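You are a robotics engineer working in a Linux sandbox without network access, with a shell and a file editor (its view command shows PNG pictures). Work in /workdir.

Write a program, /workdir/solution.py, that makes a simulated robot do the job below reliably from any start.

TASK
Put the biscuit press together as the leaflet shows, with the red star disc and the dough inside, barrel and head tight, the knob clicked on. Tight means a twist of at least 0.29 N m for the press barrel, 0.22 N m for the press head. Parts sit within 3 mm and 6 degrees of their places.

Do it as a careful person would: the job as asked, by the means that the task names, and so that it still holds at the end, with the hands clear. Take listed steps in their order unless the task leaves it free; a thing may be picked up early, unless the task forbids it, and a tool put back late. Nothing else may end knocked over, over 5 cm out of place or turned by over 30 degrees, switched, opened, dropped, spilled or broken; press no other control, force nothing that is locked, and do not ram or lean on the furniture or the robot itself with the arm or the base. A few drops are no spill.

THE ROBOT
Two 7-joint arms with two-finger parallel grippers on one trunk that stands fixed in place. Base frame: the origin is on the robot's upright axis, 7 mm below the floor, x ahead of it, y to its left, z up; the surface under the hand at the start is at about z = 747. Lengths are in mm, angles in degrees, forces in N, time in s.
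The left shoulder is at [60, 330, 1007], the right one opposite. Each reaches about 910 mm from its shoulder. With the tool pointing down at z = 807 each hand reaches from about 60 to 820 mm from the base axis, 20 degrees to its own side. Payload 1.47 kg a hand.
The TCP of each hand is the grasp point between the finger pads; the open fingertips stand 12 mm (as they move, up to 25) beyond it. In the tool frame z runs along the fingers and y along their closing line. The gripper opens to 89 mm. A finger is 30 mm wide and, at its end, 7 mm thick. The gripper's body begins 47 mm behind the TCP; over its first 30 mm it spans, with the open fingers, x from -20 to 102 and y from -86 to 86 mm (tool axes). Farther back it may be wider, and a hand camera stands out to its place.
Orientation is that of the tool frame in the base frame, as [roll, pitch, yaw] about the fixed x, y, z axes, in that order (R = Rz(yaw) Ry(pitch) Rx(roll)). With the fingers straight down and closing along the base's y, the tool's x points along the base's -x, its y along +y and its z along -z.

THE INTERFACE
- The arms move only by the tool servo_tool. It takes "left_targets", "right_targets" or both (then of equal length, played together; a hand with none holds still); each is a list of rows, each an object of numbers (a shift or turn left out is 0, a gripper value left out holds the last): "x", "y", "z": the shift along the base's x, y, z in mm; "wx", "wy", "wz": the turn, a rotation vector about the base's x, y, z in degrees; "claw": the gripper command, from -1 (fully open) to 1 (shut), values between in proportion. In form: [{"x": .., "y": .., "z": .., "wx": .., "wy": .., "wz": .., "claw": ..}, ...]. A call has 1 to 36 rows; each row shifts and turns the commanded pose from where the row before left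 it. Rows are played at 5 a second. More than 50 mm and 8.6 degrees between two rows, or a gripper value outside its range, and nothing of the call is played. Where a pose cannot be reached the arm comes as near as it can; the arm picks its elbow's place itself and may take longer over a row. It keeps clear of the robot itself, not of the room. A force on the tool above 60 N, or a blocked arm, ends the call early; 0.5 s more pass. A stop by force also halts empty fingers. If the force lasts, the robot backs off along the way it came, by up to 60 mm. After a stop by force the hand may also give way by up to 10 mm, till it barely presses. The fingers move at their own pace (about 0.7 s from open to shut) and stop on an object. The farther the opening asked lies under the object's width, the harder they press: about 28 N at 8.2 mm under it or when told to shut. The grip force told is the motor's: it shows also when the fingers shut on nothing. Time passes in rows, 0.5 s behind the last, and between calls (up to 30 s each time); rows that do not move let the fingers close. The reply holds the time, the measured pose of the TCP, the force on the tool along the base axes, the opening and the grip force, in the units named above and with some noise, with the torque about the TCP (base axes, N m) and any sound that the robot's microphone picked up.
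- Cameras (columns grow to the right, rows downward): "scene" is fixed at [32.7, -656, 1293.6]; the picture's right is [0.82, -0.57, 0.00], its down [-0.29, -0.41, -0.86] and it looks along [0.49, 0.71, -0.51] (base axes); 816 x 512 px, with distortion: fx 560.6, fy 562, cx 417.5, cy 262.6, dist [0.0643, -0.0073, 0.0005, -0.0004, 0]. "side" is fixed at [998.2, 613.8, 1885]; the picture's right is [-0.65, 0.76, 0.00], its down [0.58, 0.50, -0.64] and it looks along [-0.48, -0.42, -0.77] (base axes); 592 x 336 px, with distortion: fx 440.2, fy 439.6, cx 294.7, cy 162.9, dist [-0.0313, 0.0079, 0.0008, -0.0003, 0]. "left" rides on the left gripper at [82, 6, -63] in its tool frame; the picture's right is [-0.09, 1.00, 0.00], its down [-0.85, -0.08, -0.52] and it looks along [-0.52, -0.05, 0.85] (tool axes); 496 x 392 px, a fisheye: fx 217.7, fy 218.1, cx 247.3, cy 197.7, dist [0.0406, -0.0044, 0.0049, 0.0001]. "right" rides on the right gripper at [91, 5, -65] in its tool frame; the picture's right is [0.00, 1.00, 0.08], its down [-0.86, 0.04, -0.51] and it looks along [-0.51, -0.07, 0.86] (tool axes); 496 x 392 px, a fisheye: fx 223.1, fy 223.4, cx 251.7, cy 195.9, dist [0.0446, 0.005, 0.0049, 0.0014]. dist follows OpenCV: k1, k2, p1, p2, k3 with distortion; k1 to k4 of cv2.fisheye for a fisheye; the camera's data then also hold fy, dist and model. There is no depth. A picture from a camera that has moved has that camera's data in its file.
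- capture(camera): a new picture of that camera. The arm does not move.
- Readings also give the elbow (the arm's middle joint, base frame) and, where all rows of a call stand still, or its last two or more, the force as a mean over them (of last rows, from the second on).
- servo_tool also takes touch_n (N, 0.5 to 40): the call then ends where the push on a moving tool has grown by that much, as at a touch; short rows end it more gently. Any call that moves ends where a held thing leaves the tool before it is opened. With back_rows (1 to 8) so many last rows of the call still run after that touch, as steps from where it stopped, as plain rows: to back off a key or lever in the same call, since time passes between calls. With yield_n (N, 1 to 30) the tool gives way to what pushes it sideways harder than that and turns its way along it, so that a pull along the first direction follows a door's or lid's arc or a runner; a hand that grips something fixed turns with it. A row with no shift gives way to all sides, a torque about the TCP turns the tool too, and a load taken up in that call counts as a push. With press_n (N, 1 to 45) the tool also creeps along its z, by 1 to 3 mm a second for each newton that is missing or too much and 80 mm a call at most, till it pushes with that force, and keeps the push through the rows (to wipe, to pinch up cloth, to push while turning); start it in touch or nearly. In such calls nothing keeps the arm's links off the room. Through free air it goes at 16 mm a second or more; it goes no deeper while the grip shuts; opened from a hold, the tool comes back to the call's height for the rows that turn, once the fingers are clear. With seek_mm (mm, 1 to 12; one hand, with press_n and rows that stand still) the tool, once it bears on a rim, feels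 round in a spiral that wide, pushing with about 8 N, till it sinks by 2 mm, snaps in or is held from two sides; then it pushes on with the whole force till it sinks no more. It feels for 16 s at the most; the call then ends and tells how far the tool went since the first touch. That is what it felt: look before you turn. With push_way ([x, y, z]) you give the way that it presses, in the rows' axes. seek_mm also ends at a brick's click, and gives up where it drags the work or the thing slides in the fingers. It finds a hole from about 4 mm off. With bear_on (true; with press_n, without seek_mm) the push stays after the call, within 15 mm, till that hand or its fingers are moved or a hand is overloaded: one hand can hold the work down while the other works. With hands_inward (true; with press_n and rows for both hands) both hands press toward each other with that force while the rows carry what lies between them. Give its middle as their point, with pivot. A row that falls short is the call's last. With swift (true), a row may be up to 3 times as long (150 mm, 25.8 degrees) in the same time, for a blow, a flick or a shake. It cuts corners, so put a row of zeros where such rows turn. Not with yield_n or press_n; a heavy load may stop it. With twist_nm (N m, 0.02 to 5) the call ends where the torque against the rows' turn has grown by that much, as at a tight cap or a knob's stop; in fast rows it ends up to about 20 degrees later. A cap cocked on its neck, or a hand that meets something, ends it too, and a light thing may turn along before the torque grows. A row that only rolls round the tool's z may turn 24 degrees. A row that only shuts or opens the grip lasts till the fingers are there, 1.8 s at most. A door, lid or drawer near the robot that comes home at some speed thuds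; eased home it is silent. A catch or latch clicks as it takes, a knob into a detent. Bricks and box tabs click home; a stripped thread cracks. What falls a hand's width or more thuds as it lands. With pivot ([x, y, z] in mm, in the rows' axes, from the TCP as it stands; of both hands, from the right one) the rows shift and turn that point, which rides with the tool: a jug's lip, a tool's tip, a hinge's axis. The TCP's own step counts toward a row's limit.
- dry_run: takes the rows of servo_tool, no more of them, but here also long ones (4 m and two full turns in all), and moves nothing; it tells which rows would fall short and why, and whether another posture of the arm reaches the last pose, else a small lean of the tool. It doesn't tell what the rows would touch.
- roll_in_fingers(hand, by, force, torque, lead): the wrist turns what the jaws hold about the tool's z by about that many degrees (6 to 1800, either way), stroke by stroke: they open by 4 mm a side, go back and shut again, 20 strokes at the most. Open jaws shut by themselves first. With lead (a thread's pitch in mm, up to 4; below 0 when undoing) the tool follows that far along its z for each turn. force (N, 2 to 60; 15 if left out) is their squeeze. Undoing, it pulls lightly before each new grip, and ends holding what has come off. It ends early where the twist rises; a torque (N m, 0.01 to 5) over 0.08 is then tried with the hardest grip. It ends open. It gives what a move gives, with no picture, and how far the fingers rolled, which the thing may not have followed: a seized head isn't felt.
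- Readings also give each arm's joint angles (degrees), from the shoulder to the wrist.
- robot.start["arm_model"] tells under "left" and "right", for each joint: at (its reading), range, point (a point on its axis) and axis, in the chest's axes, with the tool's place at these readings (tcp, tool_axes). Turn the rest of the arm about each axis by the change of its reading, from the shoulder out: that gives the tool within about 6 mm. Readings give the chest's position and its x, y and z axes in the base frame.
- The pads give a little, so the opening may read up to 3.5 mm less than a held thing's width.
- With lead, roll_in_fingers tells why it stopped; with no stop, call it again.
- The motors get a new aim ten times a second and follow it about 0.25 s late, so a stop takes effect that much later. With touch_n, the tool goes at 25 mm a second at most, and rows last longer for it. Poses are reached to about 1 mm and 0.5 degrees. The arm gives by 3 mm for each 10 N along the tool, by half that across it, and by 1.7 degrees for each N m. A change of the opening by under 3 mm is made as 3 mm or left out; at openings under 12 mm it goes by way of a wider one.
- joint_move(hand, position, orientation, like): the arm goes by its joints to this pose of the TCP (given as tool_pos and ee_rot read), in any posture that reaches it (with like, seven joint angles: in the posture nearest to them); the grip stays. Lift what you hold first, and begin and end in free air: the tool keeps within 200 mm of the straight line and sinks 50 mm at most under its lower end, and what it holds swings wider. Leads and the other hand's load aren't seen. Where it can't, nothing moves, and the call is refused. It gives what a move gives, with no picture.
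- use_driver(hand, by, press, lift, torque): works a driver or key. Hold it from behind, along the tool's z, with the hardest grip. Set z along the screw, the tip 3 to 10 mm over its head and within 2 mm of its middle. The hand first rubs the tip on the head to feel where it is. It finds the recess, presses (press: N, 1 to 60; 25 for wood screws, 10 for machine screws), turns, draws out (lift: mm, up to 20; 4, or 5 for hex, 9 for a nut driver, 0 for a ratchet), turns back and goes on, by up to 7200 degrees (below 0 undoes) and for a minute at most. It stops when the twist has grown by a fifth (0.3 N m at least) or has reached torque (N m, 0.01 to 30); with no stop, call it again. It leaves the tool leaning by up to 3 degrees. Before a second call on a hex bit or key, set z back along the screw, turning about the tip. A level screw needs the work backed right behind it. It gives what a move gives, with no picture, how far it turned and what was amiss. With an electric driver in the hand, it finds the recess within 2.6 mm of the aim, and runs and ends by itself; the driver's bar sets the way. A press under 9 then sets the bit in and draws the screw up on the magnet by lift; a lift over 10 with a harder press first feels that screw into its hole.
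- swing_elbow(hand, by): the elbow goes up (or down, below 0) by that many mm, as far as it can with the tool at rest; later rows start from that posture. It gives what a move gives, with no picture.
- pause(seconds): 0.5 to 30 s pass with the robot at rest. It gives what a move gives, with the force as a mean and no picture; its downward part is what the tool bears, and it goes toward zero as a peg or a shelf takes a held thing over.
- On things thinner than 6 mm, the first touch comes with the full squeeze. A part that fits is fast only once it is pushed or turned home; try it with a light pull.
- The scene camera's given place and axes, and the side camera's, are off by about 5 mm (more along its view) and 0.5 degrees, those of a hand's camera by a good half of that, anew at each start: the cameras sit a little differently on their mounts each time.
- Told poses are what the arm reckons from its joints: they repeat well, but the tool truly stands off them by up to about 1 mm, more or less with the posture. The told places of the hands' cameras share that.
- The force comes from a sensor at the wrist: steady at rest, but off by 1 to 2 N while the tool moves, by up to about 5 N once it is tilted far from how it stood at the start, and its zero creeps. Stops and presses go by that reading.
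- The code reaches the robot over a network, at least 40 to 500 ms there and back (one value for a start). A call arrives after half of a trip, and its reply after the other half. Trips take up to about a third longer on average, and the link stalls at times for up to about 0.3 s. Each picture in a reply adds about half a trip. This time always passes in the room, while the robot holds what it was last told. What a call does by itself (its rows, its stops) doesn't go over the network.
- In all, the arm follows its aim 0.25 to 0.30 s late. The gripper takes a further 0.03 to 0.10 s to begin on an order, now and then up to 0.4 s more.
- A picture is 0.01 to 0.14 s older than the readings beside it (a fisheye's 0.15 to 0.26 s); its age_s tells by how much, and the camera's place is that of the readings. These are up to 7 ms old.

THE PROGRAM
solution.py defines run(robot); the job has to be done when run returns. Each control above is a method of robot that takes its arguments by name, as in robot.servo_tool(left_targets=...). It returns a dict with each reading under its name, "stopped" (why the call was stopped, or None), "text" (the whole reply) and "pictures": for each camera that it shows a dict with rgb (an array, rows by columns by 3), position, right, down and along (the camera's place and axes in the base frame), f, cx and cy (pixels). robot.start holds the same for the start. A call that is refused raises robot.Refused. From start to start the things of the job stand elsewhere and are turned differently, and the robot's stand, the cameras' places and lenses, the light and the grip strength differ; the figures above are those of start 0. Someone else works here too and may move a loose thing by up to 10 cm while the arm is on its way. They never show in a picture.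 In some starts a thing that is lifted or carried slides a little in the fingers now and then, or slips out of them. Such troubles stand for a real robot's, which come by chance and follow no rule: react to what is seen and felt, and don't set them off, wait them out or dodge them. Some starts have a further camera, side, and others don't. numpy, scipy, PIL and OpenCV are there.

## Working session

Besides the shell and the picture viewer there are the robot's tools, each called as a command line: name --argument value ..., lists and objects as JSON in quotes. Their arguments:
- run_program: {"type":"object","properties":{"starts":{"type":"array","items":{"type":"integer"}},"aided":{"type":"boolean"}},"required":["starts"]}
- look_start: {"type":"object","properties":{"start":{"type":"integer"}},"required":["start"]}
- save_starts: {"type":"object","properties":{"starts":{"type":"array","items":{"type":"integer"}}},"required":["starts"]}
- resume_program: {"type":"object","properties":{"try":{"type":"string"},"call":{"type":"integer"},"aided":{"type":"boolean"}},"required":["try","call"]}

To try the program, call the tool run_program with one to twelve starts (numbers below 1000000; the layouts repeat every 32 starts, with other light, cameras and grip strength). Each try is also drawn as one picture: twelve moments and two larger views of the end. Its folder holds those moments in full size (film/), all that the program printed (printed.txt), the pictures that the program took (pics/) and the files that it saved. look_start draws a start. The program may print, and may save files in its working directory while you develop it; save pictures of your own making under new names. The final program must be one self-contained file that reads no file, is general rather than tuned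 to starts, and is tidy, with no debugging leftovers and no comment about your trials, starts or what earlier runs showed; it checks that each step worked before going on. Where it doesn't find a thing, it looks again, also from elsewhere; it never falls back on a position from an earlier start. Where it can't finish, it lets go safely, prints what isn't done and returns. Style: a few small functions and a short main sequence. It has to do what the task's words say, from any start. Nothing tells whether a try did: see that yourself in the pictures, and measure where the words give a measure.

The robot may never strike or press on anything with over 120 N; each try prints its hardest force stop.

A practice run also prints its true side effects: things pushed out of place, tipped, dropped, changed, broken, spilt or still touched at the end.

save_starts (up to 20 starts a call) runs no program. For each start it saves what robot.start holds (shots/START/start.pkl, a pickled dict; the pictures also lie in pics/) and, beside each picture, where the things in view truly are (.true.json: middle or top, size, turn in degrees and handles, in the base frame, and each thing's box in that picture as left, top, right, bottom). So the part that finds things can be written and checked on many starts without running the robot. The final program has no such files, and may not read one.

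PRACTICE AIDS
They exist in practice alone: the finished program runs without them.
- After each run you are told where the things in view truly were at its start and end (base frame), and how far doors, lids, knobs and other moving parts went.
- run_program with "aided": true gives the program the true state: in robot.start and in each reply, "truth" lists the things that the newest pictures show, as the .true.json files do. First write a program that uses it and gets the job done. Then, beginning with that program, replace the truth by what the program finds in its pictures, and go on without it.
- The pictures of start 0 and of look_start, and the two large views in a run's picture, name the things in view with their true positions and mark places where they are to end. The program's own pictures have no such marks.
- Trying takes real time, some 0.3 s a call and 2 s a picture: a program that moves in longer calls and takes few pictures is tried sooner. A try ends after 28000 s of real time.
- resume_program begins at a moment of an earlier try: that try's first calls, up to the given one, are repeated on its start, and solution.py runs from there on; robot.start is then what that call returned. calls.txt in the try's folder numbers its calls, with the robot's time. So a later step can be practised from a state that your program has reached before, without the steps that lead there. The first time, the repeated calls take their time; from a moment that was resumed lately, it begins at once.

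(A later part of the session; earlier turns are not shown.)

```bash
cd /workdir && wc -l src/*.py && cat src/a_geometry.py src/b_vision.py
```

```text
  264 src/a_geometry.py
  258 src/b_vision.py
  115 src/c_scene.py
  223 src/d_arm.py
  508 src/e_steps.py
 1368 total
"""Puts the biscuit press together with two arms.

The hand cameras calibrate themselves on the table top and find each part by its
outline. Grasps are chosen by their clearance. The left hand steadies the press
while the right one screws, and holds the rod while the knob is clicked on.
Lengths are in mm and angles in degrees.
"""
from collections import namedtuple
from copy import copy
from itertools import combinations, product

import cv2
import numpy as np
from scipy.ndimage import maximum_filter1d
from scipy.optimize import least_squares
from scipy.spatial.transform import Rotation

UP = np.array([0.0, 0.0, 1.0])
LEVEL = np.diag([1.0, 1.0, 0.0])
SIDES = {"left": 1, "right": -1}
STILL = {"z": 0}
RANDOM = np.random.default_rng(0)

# A thing's middle and axis; a hand's TCP and its axes as columns.
Pose = namedtuple("Pose", "at axis")
Tool = namedtuple("Tool", "at axes")
# A way to set a hand, with its openings on the way there and on the thing.
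Option = namedtuple("Option", "cost tool openings")


class Setback(Exception):
    """Something went wrong that a new attempt may mend."""


class Slipped(Setback):
    """The held part has left the fingers."""


class Unfinished(Exception):
    """A step that could not be done."""


# ---------------------------------------------------------------- geometry

def length(v):
    return np.linalg.norm(v, axis=-1)


def unit(v):
    return v / (length(v)[..., None] + 1e-9)


def turn(axis, degrees):
    return cv2.Rodrigues(np.radians(degrees) * np.asarray(axis, float))[0]


def heading(azimuth, tilt=90):
    """The direction that is tilted from the vertical toward an azimuth."""
    a, t = np.broadcast_arrays(np.radians(azimuth), np.radians(tilt))
    return np.stack([np.cos(a) * np.sin(t), np.sin(a) * np.sin(t), np.cos(t)], -1)


def azimuth_of(v):
    return np.degrees(np.arctan2(v[1], v[0]))


def angle(a, b):
    return np.degrees(np.arccos(np.clip(a @ b, -1, 1)))


def hand_axes(azimuth, lean=0):
    """Fingers down with the camera toward azimuth; lean lowers the camera's side."""
    return turn(UP, azimuth) @ turn([0, 1, 0], lean) @ np.diag([1.0, -1.0, -1.0])


def hand_azimuth(axes):
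    """How far a hand is turned about the vertical, whichever way it leans."""
    return azimuth_of([axes[0, 0] - axes[1, 1], axes[1, 0] + axes[0, 1]])


def between(start, end):
    """The rotation vector that takes one set of axes to another."""
    return Rotation.from_matrix(end @ start.T).as_rotvec(True)


def shifted(tool, x=0, y=0, z=0):
    """The hand's pose moved along its own axes."""
    return Tool(tool.at + tool.axes @ [x, y, z], tool.axes)


def in_hand(tool, pose, ends=1):
    """A gripped part's pose in the tool frame; of two like ends, the one nearer the hand is its top."""
    at, axis = np.array([pose.at - tool.at, pose.axis]) @ tool.axes * [1, 0, 1]
    return Pose(at, unit(-axis if ends == 2 and axis[2] > 0 else axis))


def in_room(tool, held):
    return Pose(tool.at + tool.axes @ held.at, tool.axes @ held.axis)


def holding(held, at, azimuth, tilt=0):
    """The hand's pose in which its load is upright, or tilted that far, with its middle at a point."""
    lean = np.degrees(np.arctan2(-held.axis[0], -held.axis[2]))
    axes = hand_axes(azimuth, lean - np.copysign(tilt, lean))
    return Tool(at - axes @ held.at, axes)


def grid(xs, ys, zs):
    return np.stack(np.meshgrid(xs, ys, zs, indexing="ij"), -1).reshape(-1, 3).astype(float)


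def fingertip(opening):
    """How far the fingertips stand beyond the TCP."""
    return np.sqrt(55 ** 2 - ((opening - 18) / 2) ** 2) - 29.8


def hand_boxes(opening):
    """The hand as boxes in the tool frame: [box, axis, (low, high)]."""
    tip, pad = fingertip(opening), opening / 2
    finger = np.array([[-15, 15, pad, pad + 7, tip - 10, tip],
                       [-15, 15, pad, pad + 13, tip - 45, tip - 10],
                       [-18, 18, pad + 3, pad + 50, -100, tip - 47]])
    other = finger[:, [0, 1, 3, 2, 4, 5]] * [1, 1, -1, -1, 1, 1]
    body = [[-22, 30, -52, 52, -80, -47], [-37, 37, -52, 52, -150, -80],
            [-56, -35, -16, 16, -115, -80], [-48, 48, -48, 48, -290, -150],
            [30, 100, -18, 18, -95, -62], [100, 112, -18, 18, -95, -76]]
    return np.r_[finger, other, body].reshape(-1, 3, 2)


def corners(boxes):
    return np.array([list(product(*box)) for box in boxes])


# ------------------------------------------------------------------ shapes

class Round:
    """A part made of drums (radius, bottom, top) along its axis.

    Further rims are (radius, height, facing): they show from the side that is
    tilted so far from the axis, outward. Edges are rows of point, tangent and
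    the normals of the two faces that meet there.
    """

    def __init__(self, height, drums, rims=(), bevel=0.0, clear=False):
        self.nominal, self.bevel, self.clear = (height, drums, rims), bevel, clear
        self.squash = 1.0
        self.resize(1.0)

    def resize(self, scale):
        height, drums, rims = self.nominal
        self.drums = (np.array(drums) - [0, height / 2, height / 2]) * scale
        self.rims = [(r * scale, (z - height / 2) * scale, facing, facing) for r, z, facing in rims]
        for r, bottom, top in self.drums:
            self.rims += [(r - self.bevel, bottom + self.bevel, 180, 0 if self.clear else 90),
                          (r - self.bevel, top - self.bevel, 0, 180 if self.clear else 90)]
        self.radius, self.height = self.drums[:, 0].max(), height * scale

    def frames(self, axes, toward_eye=(0.6, 0.7, -0.4)):
        across = unit(np.cross(axes, toward_eye))
        return np.stack([np.cross(across, axes), across, axes], -2)

    def edges(self, spacing, eye_distance):
        rows = []
        for r, z, first, second in self.rims:
            around = np.linspace(0, 360, max(8, int(6.3 * r / spacing)), endpoint=False)
            rows.append(np.stack([heading(around) * r + UP * z, heading(around + 90),
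                                  heading(around, first), heading(around, second)], 1))
        for r, bottom, top in self.drums:
            flank = r / np.sqrt(max(1 - (r / eye_distance) ** 2, 0.7))
            heights = np.linspace(bottom, top, int((top - bottom - 4) / spacing + 2.5))[1:-1]
            rows += [[[[0, side * flank, z], UP, [1, 0, 0], [1, 0, 0]]]
                     for z in heights for side in (-1, 1)]
        return np.concatenate(rows) * [1, self.squash, 1]

    def surface(self, pose):
        points = [heading(np.linspace(0, 360, int(r) + 4, endpoint=False)) * r * share + UP * z
                  for r, bottom, top in self.drums
                  for z in np.linspace(bottom, top, int((top - bottom) / 7) + 2)
                  for share in ((1, 0.5) if z == top else (1,))]
        return pose.at + np.concatenate(points) @ self.frames(pose.axis)


class Stack(Round):
    """Round shapes on one axis, each given with the height of its middle."""

    def __init__(self, layers):
        self.squash = 1.0
        self.drums = np.concatenate([shape.drums + [0, height, height] for shape, height in layers])
        self.rims = [(r, z + height, *facings) for shape, height in layers for r, z, *facings in shape.rims]


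class Panel:
    """A rectangle with a level width, which is its axis, that rises at a slope."""

    def __init__(self, width, depth, slope):
        self.width, self.rise = width, heading(0, 90 - slope) * depth

    def frames(self, axes, toward_eye=None):
        return np.stack([np.cross(axes, UP), axes, np.broadcast_to(UP, axes.shape)], -2)

    def edges(self, spacing, eye_distance):
        wide = np.array([0, self.width, 0])
        return np.array([[a * side + b * step, unit(b), UP, UP]
                         for a, b in ((wide, self.rise), (self.rise, wide)) for side in (-0.5, 0.5)
                         for step in np.linspace(-0.47, 0.47, int(length(b) / spacing / 4))])

    def surface(self, pose):
        steps = grid(np.linspace(-0.5, 0.5, 40), np.linspace(-0.5, 0.5, int(self.width / 7)), [0])
        return pose.at + (steps[:, :1] * self.rise + steps * [0, self.width, 0]) @ self.frames(pose.axis)


# hand: who fetches the part.  seat: its bottom's height in the finished press.
# entry: how far it has to sink past the top of what takes it before it is let go.
# width, grips: where the jaws take it, as (lean of the hand against its axis, distance
# under its top, fingertips beyond that point), best first.  ends: 2 if they look alike.
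# rests: (tilt, height of its middle) of the ways it can lie besides standing.
# tint: bounds of log(red / green), log(green / blue) and log(blue / blue around it),
# on the ring mark (radius, height over its middle).
Part = namedtuple("Part", "name hand shape seat entry width grips ends rests tint mark")
ANY = (-9, 9)
GREY, RED = ((-0.2, 0.15), (-0.2, 0.15)), ((0.5, 9), ANY, ANY)
FOOT = Part("foot ring", None, Round(26.8, [(28, 0, 26.8)], [(22.8, 26.8, 0), (15.5, 10.5, -25)]),
            seat=0, entry=0, width=55, grips=((0, 9, 10), (0, 5, 5), (40, 8, 1)), ends=1,
            rests=((90, 28),), tint=GREY + ((-9, 0.1),), mark=(20, 0))
DISC = Part("star disc", "left", Round(3, [(22.5, 0, 3)]),
            seat=11, entry=-6, width=45, grips=((0, 1.5, 3.5), (0, 1.5, 1)), ends=2,
            rests=((0, 15.5),), tint=RED, mark=(19.5, 1))
SEAL = Part("sealing ring", "left", Round(4, [(22.5, 0.6, 3.4)], [(18.3, 2, 0)]),
            seat=14, entry=-6, width=45, grips=((0, 2, 4), (0, 2, 1.5)), ends=2,
            rests=((0, 14),), tint=((-9, -0.14), (-9, -0.1), ANY), mark=(20.5, 1))
BARREL = Part("barrel", "left", Round(101.5, [(22.5, 0, 101.5)], [(22.5, 7.5, 90), (22.5, 94, 90)], clear=True),
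              seat=18, entry=1.1, width=45, grips=((50, 28, 8), (60, 28, 8), (40, 28, 4), (60, 45, 5), (0, 10, 10)),
              ends=2, rests=((90, 22.5),), tint=((-0.2, 0.05), (-0.2, 0.05), (0.15, 9)), mark=(8, 0))
DOUGH = Part("dough", "left", Round(53, [(17.3, 3, 50)], [(14.3, 0, 180), (14.3, 53, 0)]),
             seat=14, entry=10, width=35, grips=((0, 8, 10), (50, 21, 4), (60, 21, 4), (25, 10, 8)), ends=2,
             rests=((90, 17.5),), tint=((0, 0.25), (0.2, 0.9), ANY), mark=(6, 18))
PLUNGER = Part("plunger", "right", Round(102.5, [(19.1, 0, 11), (4.3, 11, 102.5)], bevel=0.2),
               seat=67, entry=12, width=8.6, grips=((0, 9, 10), (60, 52, 1), (25, 12, 8), (60, 52, -2)), ends=1,
               rests=((99, 12.3),), tint=GREY + ((0, 9),), mark=(12, -44))
HEAD = Part("head", "right", Round(17.3, [(27.6, 0, 17.3)], [(4.6, 17, 0)] * 3),
            seat=107.5, entry=40, width=55, grips=((0, 8, 5), (0, 6, 3), (40, 8, 2)), ends=1,
            rests=((25, 19), (90, 27.6)), tint=GREY + (ANY,), mark=(16, 8))
COLLAR = Part("collar", "right", Round(15.3, [(10.8, 0, 15.3)], [(4.6, 15.3, 0)], bevel=0.2),
              seat=125, entry=20, width=21, grips=((0, 7, 4), (0, 5, 3), (55, 8, -1)), ends=2,
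              rests=((90, 10.8),), tint=GREY + ((-9, -0.2),), mark=(4, 0))
KNOB = Part("knob", "right", Round(28, [(18.9, 13, 24)], [(9.7, 0, 125)]),
            seat=159.5, entry=3.5, width=38, grips=((0, 7, 8), (15, 7, 6), (30, 7, 4)), ends=1,
            rests=((59, 15.8),), tint=RED, mark=(8, 7))
ROD = PLUNGER._replace(name="rod", shape=Round(24, [(4.3, 0, 24)], bevel=0.4), seat=145.5)
INNER = DISC, SEAL, DOUGH

# The most telling parts are looked for first.
PARTS = DISC, KNOB, SEAL, DOUGH, FOOT, HEAD, COLLAR, PLUNGER, BARREL
ROUGH_TABLE, BOARD_HEIGHT, LEAFLET_HEIGHT = 747, 15, 136.5
BOARDS = [Panel(183 * scale, 260 * scale, 0) for scale in (0.965, 1, 1.035)]
LEAFLET = Panel(420, 297, 60)
SEEN = 0.35
PROBES = np.r_[[UP * 0], heading(np.arange(0, 360, 60)) * 1.4, heading(np.arange(30, 390, 45)) * 2.7]

# The left hand's poses for a survey: x, y, height, the camera's azimuth and a lean about y.
SURVEY = ((450, 370, 240, 90, 0), (500, 130, 240, 90, 0), (540, 280, 240, 0, 0), (500, 130, 240, -90, 0),
          (450, 420, 240, -90, 0), (640, 380, 320, -90, -25), (600, 130, 320, -60, -30), (620, 280, 320, 90, -15))


# ------------------------------------------------------------------ vision

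def blur(image, sigma):
    return cv2.GaussianBlur(image, (0, 0), sigma) if sigma else image


def sample(image, u, v):
    return cv2.remap(image, u, v, cv2.INTER_LINEAR)


class View:
    """A picture of a hand camera, with the pose that the hand had."""

    def __init__(self, picture, hand, tool, opening):
        self.picture, self.hand, self.tool, self.white = picture, hand, tool, 0
        self.rgb = np.asarray(picture["rgb"], np.float32)
        self.eye = np.array(picture["position"], float)
        self.axes = np.array([picture[k] for k in ("right", "down", "along")], float)
        rows, columns = np.indices(self.rgb.shape[:2])
        self.free = (np.hypot(columns - picture["cx"], rows - picture["cy"]) < 240).astype(np.float32)
        for box in corners(hand_boxes(opening)[:7]):
            self.hide(tool.at + box @ tool.axes.T)
        self.fields = {}

    def correct(self, error, white):
        """Applies the camera's mounting error (shift and turn in the tool frame) and colour cast."""
        self.white = white
        self.eye = self.eye + self.tool.axes @ error[:3]
        self.axes = self.axes @ turn(self.tool.axes @ error[3:], 1).T

    def lens(self, x, y, z):
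        p = self.picture
        off = np.sqrt(x * x + y * y) + 1e-6
        theta = np.arctan2(off, z)
        k1, k2, k3, k4 = map(float, p["dist"])
        t = theta * theta
        gain = theta / off * (1 + t * (k1 + t * (k2 + t * (k3 + t * k4))))
        return x * gain * float(p["f"]) + float(p["cx"]), y * gain * float(p["fy"]) + float(p["cy"])

    def pixels(self, points):
        return self.lens(*np.moveaxis((points - self.eye) @ self.axes.T, -1, 0).astype(np.float32))

    def hide(self, points):
        outline = cv2.convexHull(np.stack(self.pixels(points), -1).astype(np.int32))
        cv2.fillConvexPoly(self.free, outline, 0)
        cv2.polylines(self.free, [outline], True, 0, 5)
        self.fields = {}

    def field(self, sigma):
        """Edge strength against its surroundings, at twice the edge's angle, and the mask."""
        if sigma not in self.fields:
            smooth = blur(self.rgb, 0.7)
            gx, gy = cv2.Scharr(smooth, -1, 1, 0) / 32, cv2.Scharr(smooth, -1, 0, 1) / 32
            size = np.sqrt((gx * gx + gy * gy).sum(2)) + 1e-3
            weight = self.free / (size * (blur(size, 2.5) + np.median(size) + 0.3))
            layers = (gy * gy - gx * gx).sum(2) * weight, -2 * (gx * gy).sum(2) * weight, self.free
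            self.fields[sigma] = blur(np.dstack(layers), sigma)
        return self.fields[sigma]

    def match(self, shape, poses, spacing, sigma):
        """For each pose, the summed support of its visible edges, and their weight."""
        toward_eye = self.eye - poses.at
        frames = shape.frames(poses.axis, toward_eye)
        eye = np.einsum("nij,nj->ni", frames, toward_eye).astype(np.float32)
        edges = shape.edges(spacing, np.median(length(eye[:, :2])) + 1).astype(np.float32)
        at, along, first, second = edges.transpose(1, 0, 2)
        seen = (eye @ first.T >= (at * first).sum(1)) | (eye @ second.T >= (at * second).sum(1))
        basis = (frames @ self.axes.T).transpose(2, 0, 1).astype(np.float32, order="C")
        points = basis @ at.T - (self.axes @ toward_eye.T).astype(np.float32)[..., None]
        u, v = self.lens(*points)
        du, dv = np.subtract(self.lens(*(points + basis @ along.T * 0.3)), (u, v))
        found = sample(self.field(sigma), u, v)
        step = np.sqrt(du * du + dv * dv) + 1e-6
        support = (found[..., 0] * (du * du - dv * dv) + found[..., 1] * 2 * du * dv) / step
        return (support * seen).sum(1), (found[..., 2] * step * seen).sum(1)

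    def sees(self, points):
        u, v = self.pixels(points)
        rows, columns = self.free.shape
        inside = (u > 0) & (v > 0) & (u < columns - 1) & (v < rows - 1)
        return inside & (self.free[(v * inside).astype(int), (u * inside).astype(int)] > 0)

    def colours(self, points):
        """White-balanced log colours at a table of points, masked where unseen."""
        logs = np.log(sample(blur(self.rgb, 0.7), *self.pixels(points)) + 4) - self.white
        return np.ma.array(logs, mask=np.repeat(~self.sees(points)[..., None], 3, -1))

    def features(self, height):
        """Rays to marks on the table, and their descriptors as seen from straight above."""
        steps = np.arange(-480, 480, 1.3)
        plane = grid(self.eye[0] + steps, self.eye[1] + steps, [height]).reshape(len(steps), -1, 3)
        grey = np.log(self.rgb.mean(2) + 8)
        grey = np.clip(128 + 250 * (grey - blur(grey, 12)), 0, 255).astype(np.uint8)
        flat = cv2.remap(grey, *self.pixels(plane), cv2.INTER_CUBIC)
        sift = cv2.SIFT_create(1200, contrastThreshold=0.02, enable_precise_upscale=True)
        mask = cv2.erode(self.sees(plane).astype(np.uint8), np.ones((13, 13)))
        marks = list({mark.pt: mark for mark in sift.detect(flat, mask)}.values())
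        for mark in marks:
            mark.angle = 0
        marks, descriptors = sift.compute(flat, marks)
        offsets = np.array([mark.pt[::-1] for mark in marks]) * 1.3 + steps[0]
        return unit(np.c_[offsets, np.full(len(marks), height - self.eye[2])]), descriptors


def calibrate(views, rough_height):
    """The table's height and both cameras' mounting errors, from marks seen twice."""
    marks = [view.features(rough_height) for view in views]
    pairs = [((i, j), (marks[i][0][best.queryIdx], marks[j][0][best.trainIdx]))
             for i, j in combinations(range(len(views)), 2)
             for best, second in cv2.BFMatcher().knnMatch(marks[i][1], marks[j][1], k=2)
             if best.distance < 0.7 * second.distance]
    which, rays = map(np.array, zip(*pairs))
    eyes, tools = np.array([v.eye for v in views]), np.array([v.tool.axes for v in views])
    hands = [int(view.hand == "right") for view in views]

    def sights(x, used):
        shift, twist = np.einsum("vij,vkj->kvi", tools, x[:12].reshape(2, 2, 3)[hands])
        return (eyes + shift)[which[used]], rays[used] + np.cross(np.radians(twist)[which[used]], rays[used])

    def crossings(x, used):
        eye, ray = sights(x, used)
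        normal, base = np.cross(ray[:, 0], ray[:, 1]), eye[:, 1] - eye[:, 0]
        reach = (np.cross(base, ray[:, 1]) * normal).sum(1) / length(normal) ** 2
        return (base * unit(normal)).sum(1), eye[:, 0, 2] + ray[:, 0, 2] * reach

    def misses(x, used):
        eye, ray = sights(x, used)
        hit = eye + ray * ((x[12] - eye[..., 2]) / ray[..., 2])[..., None]
        return (hit[:, 0, :2] - hit[:, 1, :2]).ravel()

    def solve(residuals, x):
        prior = np.r_[np.tile([0.3, 0.3, 0.3, 3, 3, 3], 2), 0]
        return least_squares(lambda y: np.r_[residuals(y), y * prior], x, loss="cauchy").x

    used = np.flatnonzero(length(np.cross(rays[:, 0], rays[:, 1])) > 0.25)
    gaps, heights = crossings(np.zeros(13), used)
    used = used[(abs(gaps) < 12) & (abs(heights - rough_height) < 45)]
    x = solve(lambda y: crossings(y, used)[0], np.zeros(13))
    heights = crossings(x, used)[1]
    x[12] = max(rough_height + np.arange(-30, 30, 0.5), key=lambda z: (
        (abs(heights - z) < 2).sum() + 0.7 * (abs(heights - z - BOARD_HEIGHT) < 2).sum()))
    used = used[abs(heights - x[12]) < 4]
    x = solve(lambda y: misses(y, used), x)
    return x[12], {"left": x[:6], "right": x[6:12]}


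def support(shape, poses, views, spacing=4, sigma=0):
    """How well the pictures show a shape's outline in each of many poses."""
    total, weight = np.zeros((2, len(poses.at)))
    in_all_views = isinstance(shape, (Panel, Stack)) or np.ptp(poses.at, axis=0).max() < 60 and len(views) < 3
    for view in views:
        distance = length(poses.at - view.eye)
        near = np.flatnonzero((view.sees(poses.at) & (distance < 520)) | in_all_views)
        for start in range(0, len(near), 1000):
            some = near[start:start + 1000]
            found, count = view.match(shape, Pose(poses.at[some], poses.axis[some]), spacing, sigma)
            total[some] += found * spacing * 300 / distance[some]
            weight[some] += count * spacing * 300 / distance[some]
    return total / (weight + (250 if isinstance(shape, Stack) else 50))


def refine(shape, poses, views, shift, tilt, rounds=10, tries=120, spacing=3):
    """Improves poses by a shrinking random search; shift and tilt (numbers or matrices) are its first spreads."""
    at, axis = np.atleast_2d(poses.at), np.atleast_2d(poses.axis)
    pixel = min(length(at - view.eye).mean() / view.picture["f"] for view in views)
    each = np.arange(len(at))
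    for spread in 0.7 ** np.arange(rounds):
        noise = RANDOM.normal(size=(2, len(at), tries, 3)) * np.linspace(0, spread * 1.5, tries)[:, None]
        at, axis = at[:, None] + noise[0].dot(shift), unit(axis[:, None] + noise[1].dot(np.radians(tilt)))
        sigma = min(round(spread * np.max(shift) / min(pixel, 1.5) * 0.7), 3)
        scores = support(shape, Pose(at.reshape(-1, 3), axis.reshape(-1, 3)), views, spacing, sigma)
        best = scores.reshape(-1, tries).argmax(1)
        at, axis = at[each, best], axis[each, best]
    return Pose(at, axis), support(shape, Pose(at, axis), views, 2)


def peaks(poses, scores, count, apart=12):
    """The best poses that do not lie in the same place, and their scores."""
    order, chosen = np.argsort(-scores)[:4000], []
    while len(order) and len(chosen) < count:
        chosen.append(order[0])
        order = order[length(poses.at[order] - poses.at[order[0]]) > apart]
    return Pose(poses.at[chosen], poses.axis[chosen]), scores[chosen]


def every_pose(places, axes):
    return Pose(np.repeat(places, len(axes), 0), np.tile(axes, (len(places), 1)))


def tints(part, poses, views):
    ring = heading(np.arange(0, 360, 30))
    on = poses.at[:, None] + (ring * part.mark[0] + UP * part.mark[1]) @ part.shape.frames(poses.axis)
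    around = on.mean(1, keepdims=True) + ring * (part.shape.radius + 22)
    seen = []
    for view in views:
        colour, ground = (np.ma.median(view.colours(points), 1) for points in (on, around))
        seen.append(np.ma.column_stack([-np.diff(colour), colour[:, 2] - ground[:, 2]]))
    return np.ma.median(np.ma.stack(seen), 0).filled(0)


def off_colour(part, poses, views):
    tint = tints(part, poses, views)
    return abs(tint - np.clip(tint, *np.transpose(part.tint))).sum(1)


def off_balance(part, poses):
    """A penalty for tilts at which the part cannot rest."""
    tilts = angle(poses.axis, UP)[:, None] - ([0] + [tilt for tilt, _ in part.rests])
    return np.maximum(abs(tilts).min(1) - 13, 0) / 40


def best_fit(shape, guess, views, shift, tilt):
    """The best (score, pose) near a guess."""
    poses, scores = refine(shape, every_pose([guess.at], [guess.axis] * 3), views, shift, tilt)
    return scores.max(), Pose(poses.at[scores.argmax()], poses.axis[scores.argmax()])


def confirm(part, guess, views, spread=2.5, least=SEEN):
    """The part's exact pose near a guess, upright if in doubt, or None if it is not there."""
    score, pose = best_fit(part.shape, guess, views, spread, 2 * spread)
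    if abs(pose.axis[2]) > 0.8:
        upright_score, upright_pose = best_fit(part.shape, Pose(guess.at, UP), views, spread, 0)
        if upright_score > score * (0.94 if part.shape.height > 40 else 0.85):
            pose = upright_pose
    return pose if score > least else None


def search(part, places, views):
    """The best (score, pose) of a part that rests on one of these places."""
    shape, likely = part.shape, []
    for tilt, middle in ((0, shape.height / 2),) + part.rests:
        turns = np.arange(0, 360 / part.ends if tilt else 1, 12 if shape.height > 60 else 24)
        poses = every_pose(places + UP * middle, heading(turns, tilt))
        poses, scores = peaks(poses, support(shape, poses, views, max(4, shape.radius / 2.2), 2), 400, 5)
        likely.append(peaks(poses, scores - off_colour(part, poses, views), 40 if tilt else 15, 9)[0])
    poses, scores = refine(shape, Pose(*map(np.concatenate, zip(*likely))), views, 4, 8, 6, 40, 4)
    poses, _ = peaks(poses, scores - 2 * off_colour(part, poses, views) - off_balance(part, poses), 4, 5)
    poses, scores = refine(shape, poses, views, 2, 5, 7)
    scores -= 2 * off_colour(part, poses, views) + off_balance(part, poses)
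    return scores.max(), Pose(poses.at[scores.argmax()], poses.axis[scores.argmax()])


def find_panel(panels, places, azimuths, views):
    """Which of some panels the pictures show, and its pose."""
    poses, found = every_pose(places, heading(azimuths)), []
    poses, _ = peaks(poses, support(panels[len(panels) // 2], poses, views, 10, 3), 10)
    for panel in panels:
        fits, scores = refine(panel, poses, views, 5 * LEVEL, 2 * LEVEL, 6, 40)
        found += [(score, panel, Pose(at, axis)) for score, at, axis in zip(scores, *fits)]
    return max(found, key=lambda entry: entry[0])[1:]


def colour_cast(points, views):
    """The mean tint of a grey surface."""
    colours = np.ma.concatenate([view.colours(points[None])[0] for view in views])
    return np.ma.median(colours - colours[:, 1:2], 0).data
```

```bash
cd /workdir && cat src/c_scene.py src/d_arm.py
```

```text
# ------------------------------------------------------------------- scene

class Scene:
    """What the cameras have shown: the table, the fixtures, the loose parts and the press."""

    def __init__(self, views):
        own = {hand: [view for view in views if view.hand == hand] for hand in SIDES}
        self.table, self.errors = calibrate(views, ROUGH_TABLE)
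        self.whites = {hand: colour_cast(self.area(420, 800, -500, 500), own[hand]) for hand in SIDES}
        self.adjust(views)
        self.leaflet = find_panel([LEAFLET], self.area(600, 980, -350, 400, LEAFLET_HEIGHT),
                                  np.arange(65, 116, 2.5), views)[1]
        boards = [find_panel(BOARDS, self.area(320, 750, 60, 560, BOARD_HEIGHT) * [1, side, 1],
                             np.arange(30, 151, 4), own[hand]) for hand, side in SIDES.items()]
        self.boards = [pose for _, pose in boards]
        self.loose, self.built, self.spares, self.press = {}, [], [], None
        self.ends = {part: part.ends for part in PARTS}  # 1 once it is known which end goes down
        self.lift = {BARREL: 6, HEAD: 7}  # how far parts stand over their seats for now
        for part in PARTS:
            self.search(part, own.get(part.hand, views))
        self.resize(max(np.arange(0.94, 1.06, 0.01), key=lambda scale: self.agreement(scale, views)))
        self.fixtures = [panel.surface(pose) for panel, pose in boards + [(LEAFLET, self.leaflet)]]
        self.fixtures += self.rack()

    def area(self, near, far, right, left, height=0, step=10):
        return grid(np.arange(near, far, step), np.arange(right, left, step), [self.table + height])

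    def adjust(self, views):
        for view in views:
            view.correct(self.errors[view.hand], self.whites[view.hand])
        return views

    def resize(self, scale):
        self.scale = scale
        for part in PARTS + (ROD,):
            part.shape.resize(scale)

    def agreement(self, scale, views):
        self.resize(scale)
        return sum(refine(part.shape, pose, views, 0.7, 1, 4, 60)[1][0] for part, pose in self.loose.items())

    def rack(self):
        """The other two discs, and the bars under the discs and the sealing ring."""
        row, disc, seal = self.boards[0].axis, self.loose[DISC].at, self.loose[SEAL].at
        self.spares = [disc - row * 58, disc + row * 58]
        bar = np.outer(np.arange(-30, 31, 3), row) - UP * 4
        return [DISC.shape.surface(Pose(at, UP)) for at in self.spares] + [disc + bar, seal + bar]

    def search(self, part, views):
        """Looks for a part on all free places of the table and the boards, and tells how well it was seen."""
        places = self.area(230, 880, self.boards[1].at[1] - 300, self.boards[0].at[1] + 300, step=6)
        local = (places - self.leaflet.at) @ LEAFLET.frames(self.leaflet.axis).T
        places = places[(local[:, 0] < -75) | (abs(local[:, 1]) > LEAFLET.width / 2)]
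        taken = [pose.at for other, pose in self.loose.items() if other is not part] + self.spares
        for at in taken + [self.press] * bool(self.built and part not in INNER):
            places = places[length((places - at)[:, :2]) > 25]
        on_boards = [places[(abs((places - board.at) @ BOARDS[0].frames(board.axis).T) < [110, 150, 30]).all(1)]
                     + UP * BOARD_HEIGHT for board in self.boards]
        score, (at, axis) = search(part, np.concatenate([places] + on_boards), views)
        reverse = part is BARREL and part in self.loose and axis @ self.loose[part].axis < 0
        self.loose[part] = Pose(at, -axis if reverse else axis)
        return score

    def locate(self, views, trust):
        """How well and where the pictures show the press; its last place has a head start of trust."""
        shown = [ROD if part is PLUNGER else part for part in self.built if part not in INNER]
        outline = Stack([(part.shape, self.seat(part).at[2] - self.table) for part in shown])
        steps = np.arange(-114, 115, 3)
        poses = every_pose(self.press + grid(steps, steps, [0]), [UP])
        poses, _ = peaks(poses, support(outline, poses, views, 5, 1) + trust * (length(poses.at - self.press) < 5), 6, 5)
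        poses, scores = refine(outline, poses, views, 1.5 * LEVEL, 0, 7, 60)
        best = np.argmax(scores + trust * (length(poses.at - self.press) < 5))
        return scores[best], poses.at[best]

    def seat(self, part):
        """A part's pose in the press."""
        return Pose(self.press + UP * (part.seat * self.scale + part.shape.height / 2 + self.lift.get(part, 0)), UP)

    def top(self, part):
        return self.seat(part).at + UP * part.shape.height / 2

    def obstacles(self, *ignored):
        things = list(self.loose.items()) + [(part, self.seat(part)) for part in self.built]
        return self.fixtures + [part.shape.surface(pose) for part, pose in things if part not in ignored]

    def is_free(self, place, radius, *ignored):
        return all(length((points - place)[:, :2]).min() > radius for points in self.obstacles(*ignored))

    def gaps(self, tool, boxes, obstacles):
        """The hand's distances from the table, from the unseen room at the side and from each obstacle."""
        hull = tool.at + corners(boxes) @ tool.axes.T
        gaps = [hull[..., 2].min() - self.table, self.boards[0].at[1] + 280 - hull[..., 1].max()]
        for points in obstacles:
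            local = (points - tool.at) @ tool.axes
            local = local[((local > boxes.min((0, 2)) - 30) & (local < boxes.max((0, 2)) + 30)).all(1), None]
            gaps.append(np.maximum(boxes[..., 0] - local, local - boxes[..., 1]).max(2).min(initial=30))
        return np.array(gaps)

    def rises(self, arm, tools):
        """How far each of some poses must be raised for the hand and its load to pass freely."""
        obstacles, boxes = self.obstacles(), arm.boxes()
        return [next((rise for rise in range(0, 200, 10) if self.gaps(arm.raised(tool, rise), boxes, obstacles).min() > 18),
                     200) for tool in tools]

    def choose(self, arm, options, *ignored, margin=-1):
        """The roomiest of some options that the arm can reach, if any."""
        obstacles, ranked = self.obstacles(*ignored), []
        for option in options:
            gaps = self.gaps(option.tool, np.concatenate(list(map(hand_boxes, option.openings))), obstacles) - margin
            if gaps.min() > 0:
                ranked.append(option._replace(cost=option.cost + arm.strain(option.tool) + 10 * np.exp(-gaps / 2.5).sum()))
        ranked.sort(key=lambda option: option.cost)
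        return next((option for option in ranked if arm.posture(option.tool) is not None), None)


# --------------------------------------------------------------------- arm

def claw(opening):
    return {"claw": float(1 - 2 * np.clip(opening, 0, 89) / 89)}


def rows_for(shift, rotation, step):
    count = int(max(length(shift) / step, length(rotation) / 8.4)) + 1
    return [dict(zip(("x", "y", "z", "wx", "wy", "wz"), map(float, np.r_[shift, rotation] / count)))] * count


class Arm:
    """One arm with its gripper and camera. Both arms share the latest readings."""

    def __init__(self, robot, hand, readings):
        self.robot, self.hand, self.side, self.readings = robot, hand, SIDES[hand], readings
        self.model = {key: np.array(value, float) for key, value in robot.start["arm_model"][hand].items()}
        self.chest = np.array(robot.start["chest position"], float)
        self.shoulder = self.chest + self.model["point"][0]
        self.limits = self.model["range"].T + [[12, 50, 12, 12, 12, 12, 8], [-12, -12, -12, 2, -12, -12, -8]]
        self.lens = (robot.start["pictures"][hand]["position"] - self.tool.at) @ self.tool.axes
        self.other = self.part = self.width = self.held = self.taken_at = None
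        self.busy = False  # whether it grips the press

    def read(self, name):
        return np.array(self.readings[f"{self.hand}_{name}"], float)

    @property
    def tool(self):
        return Tool(self.read("tool_pos"), Rotation.from_euler("xyz", self.read("ee_rot"), True).as_matrix())

    def boxes(self):
        """The hand and its load as boxes in the tool frame."""
        if not self.part:
            return hand_boxes(self.read("opening"))
        load = self.part.shape.surface(self.held)
        return np.r_[hand_boxes(self.read("opening")), [np.c_[load.min(0), load.max(0)]]]

    def wrist(self, tool):
        """Where the wrist is from the shoulder, as seen from above."""
        return LEVEL @ (shifted(tool, z=-247).at - self.shoulder)

    def bearing(self, tool):
        """The wrist's direction from the shoulder, and the hand's turn against it."""
        facing = azimuth_of(self.wrist(tool))
        return facing, (hand_azimuth(tool.axes) - facing + 180) % 360 - 180

    def strain(self, tool):
        """A cost for folding the arm up, and for turning the wrist or the camera away from its own side."""
        folded = max(280 - length(self.wrist(tool)), 0)
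        return folded / 30 + tool.axes @ [-0.5, 0, 1] @ heading(self.side * 75)

    def within(self, tool, near, far):
        """The pose moved till the wrist is between two distances from the shoulder."""
        out = self.wrist(tool)
        return Tool(tool.at + unit(out) * np.clip(length(out), near, far) - out, tool.axes)

    def raised(self, tool, rise):
        """The pose moved up, and a little away from the leaflet and the walls."""
        way = np.array([-0.3, -0.3 * np.tanh(tool.at[1] / 300), 1])
        return self.within(Tool(tool.at + way * rise, tool.axes), 215, np.inf)

    def overhead(self, tool):
        """The pose moved up into free air, where the arm reaches easily."""
        x, y, z = self.within(tool, 320, 590).at
        return Tool(np.array([min(x, 580), y, max(z, ROUGH_TABLE + 285)]), tool.axes)

    def forward(self, joints):
        """The hand's pose at these joint angles, and the joints' points and axes."""
        turned, moved, points, axes = np.eye(3), self.chest, [], []
        for point, axis, change in zip(self.model["point"], unit(self.model["axis"]), joints - self.model["at"]):
            points.append(moved + turned @ point)
            axes.append(turned @ axis)
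            turned = turned @ turn(axis, change)
            moved = points[-1] - turned @ point
        tool = Tool(moved + turned @ self.model["tcp"], turned @ self.model["tool_axes"].T)
        return tool, np.array(points), np.array(axes)

    def posture(self, goal):
        """Joint angles for a pose, with the elbow up and inside their limits, or None."""
        facing, twist = np.multiply(self.bearing(goal), self.model["axis"][0, 2])
        joints = np.array([facing, 10, 0, 80, 0, 70, -twist])
        for step in range(40):
            tool, points, axes = self.forward(joints)
            error = np.r_[(goal.at - tool.at) / 300, cv2.Rodrigues(goal.axes @ tool.axes.T)[0][:, 0]]
            if step >= 25 and abs(error).max() < 1e-3:
                return joints
            slopes = np.r_[np.cross(axes, tool.at - points).T / 300, axes.T]
            inverse = slopes.T @ np.linalg.inv(slopes @ slopes.T + 1e-3 * np.eye(6))
            elbow_up = (np.eye(7) - inverse @ slopes)[:, 2] * -joints[2] / 2
            change = np.degrees(inverse @ error) + elbow_up * (step < 25)
            joints = np.clip(joints + change * 25 / max(abs(change).max(), 25), *self.limits)
        return None

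    def call(self, control, **arguments):
        """Runs a control and tells whether it was stopped."""
        reply = control(**arguments)
        self.readings.update(reply)
        if self.part and "left the tool" in (reply["stopped"] or ""):
            self.check_load()
            raise Setback("it shifted in the fingers")
        return bool(reply["stopped"])

    def wait(self, seconds):
        self.readings.update(self.robot.pause(seconds=seconds))

    def play(self, rows, **options):
        return any(self.call(self.robot.servo_tool, **{f"{self.hand}_targets": rows[start:start + 36]}, **options)
                   for start in range(0, len(rows), 36))

    def move(self, *points, step=48, **options):
        """Goes straight from point to point, in rows no longer than step."""
        rows = []
        for way in np.diff([self.tool.at, *points], axis=0):
            rows += rows_for(way, np.zeros(3), step) + [STILL]
        stopped = self.play(rows, **options)
        if stopped and not options:
            raise Setback("the hand met something on its way")
        return stopped

    def follow(self, *tools):
        """Goes smoothly through some poses."""
        rows = []
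        for start, end in zip((self.tool,) + tools, tools):
            rows += rows_for(end.at - start.at, between(start.axes, end.axes), 35)
        if self.play(rows + [STILL]):
            raise Setback("the hand met something on its way")

    def way_to(self, goal):
        """Poses on the straight line to a goal, turning round the side on which the wrist has room."""
        start = self.tool
        spin = sum(self.bearing(goal)) - sum(self.bearing(start))
        lean = between(start.axes, turn(UP, -spin) @ goal.axes)
        count = int(max(length(goal.at - start.at) / 28, np.hypot(spin, length(lean)) / 7)) + 1
        return [Tool(start.at + (goal.at - start.at) * share, turn(UP, spin * share) @ turn(lean, share) @ start.axes)
                for share in np.linspace(0, 1, count + 1)]

    def feel(self, at, force=2.5):
        """Goes slowly to a point, and tells whether it touched something before."""
        return self.move(at, step=3, touch_n=force)

    def jaws(self, opening):
        if opening < 89 or self.read("opening") < 88:
            self.play([claw(opening), STILL])

    def grip(self, width, soft=False):
        """Shuts the jaws, on a soft thing just a little, and tells whether they hold something of that width."""
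        self.width = width
        self.jaws(width - 3.5 if soft else 0)
        if soft:
            self.wait(2)
        return self.is_gripping()

    def is_gripping(self):
        for _ in range(4):
            if self.read("gripper_force") > 0.6:
                return -8 < self.read("opening") - self.width < 4
            self.wait(0.7)
        return False

    def check_load(self):
        self.wait(0.7)
        if not self.is_gripping():
            self.part = None
            raise Slipped("it slipped from the fingers")

    def take(self, tool, width):
        """Goes gently to a pose at the press and grips there."""
        self.busy = True
        if self.feel(tool.at, 5) or not self.grip(width):
            self.release()
            raise Setback("the fingers did not get round it")

    def release(self, back=50):
        self.part, self.busy = None, False
        self.jaws(self.read("opening") + 13)
        self.move(shifted(self.tool, z=-back).at, step=25)

    def swing(self, goal):
        joints = self.posture(goal)
        turns = Rotation.from_matrix(goal.axes).as_euler("xyz", True)
        like = {} if joints is None else {"like": joints.tolist()}
        try:
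            self.call(self.robot.joint_move, hand=self.hand, position=goal.at.tolist(), orientation=turns.tolist(), **like)
        except self.robot.Refused as refusal:
            raise Setback(f"the arm cannot go there ({refusal})") from None

    def travel(self, goal):
        """Goes to a pose from above: directly if it is a short shift, else by way of free air."""
        start = self.tool
        if length((goal.at - start.at)[:2]) > 130 or abs(goal.axes - start.axes).max() > 0.3:
            self.move(self.overhead(start).at)
            self.swing(self.overhead(goal))
        if length(between(self.tool.axes, goal.axes)) > 0.4:
            self.follow(Tool(self.tool.at, goal.axes))
        drop = self.tool.at[2] - goal.at[2]
        if length(goal.at - self.tool.at) > 1:
            self.move(self.tool.at - UP * drop if drop < 0 else goal.at + UP * min(drop, 90), goal.at)

    def park(self):
        self.travel(Tool(np.array([380, self.side * 380, ROUGH_TABLE + 330]), hand_axes(0)))

    def look(self):
        self.wait(0.5)
        picture = self.robot.capture(camera=self.hand)["pictures"][self.hand]
        return View(picture, self.hand, self.tool, self.read("opening"))

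    def hide_load(self, view):
        if self.part:
            view.hide(self.part.shape.surface(in_room(self.tool, self.held)))

    def survey(self, lowest=0):
        """Pictures of this arm's half of the table from all round."""
        views = []
        for x, y, height, azimuth, lean in SURVEY:
            axes = turn([0, 1, 0], lean) @ hand_axes(self.side * azimuth)
            self.swing(Tool(np.array([x, self.side * y, ROUGH_TABLE + max(height, lowest)], float), axes))
            views.append(self.look())
        self.park()
        return views
```

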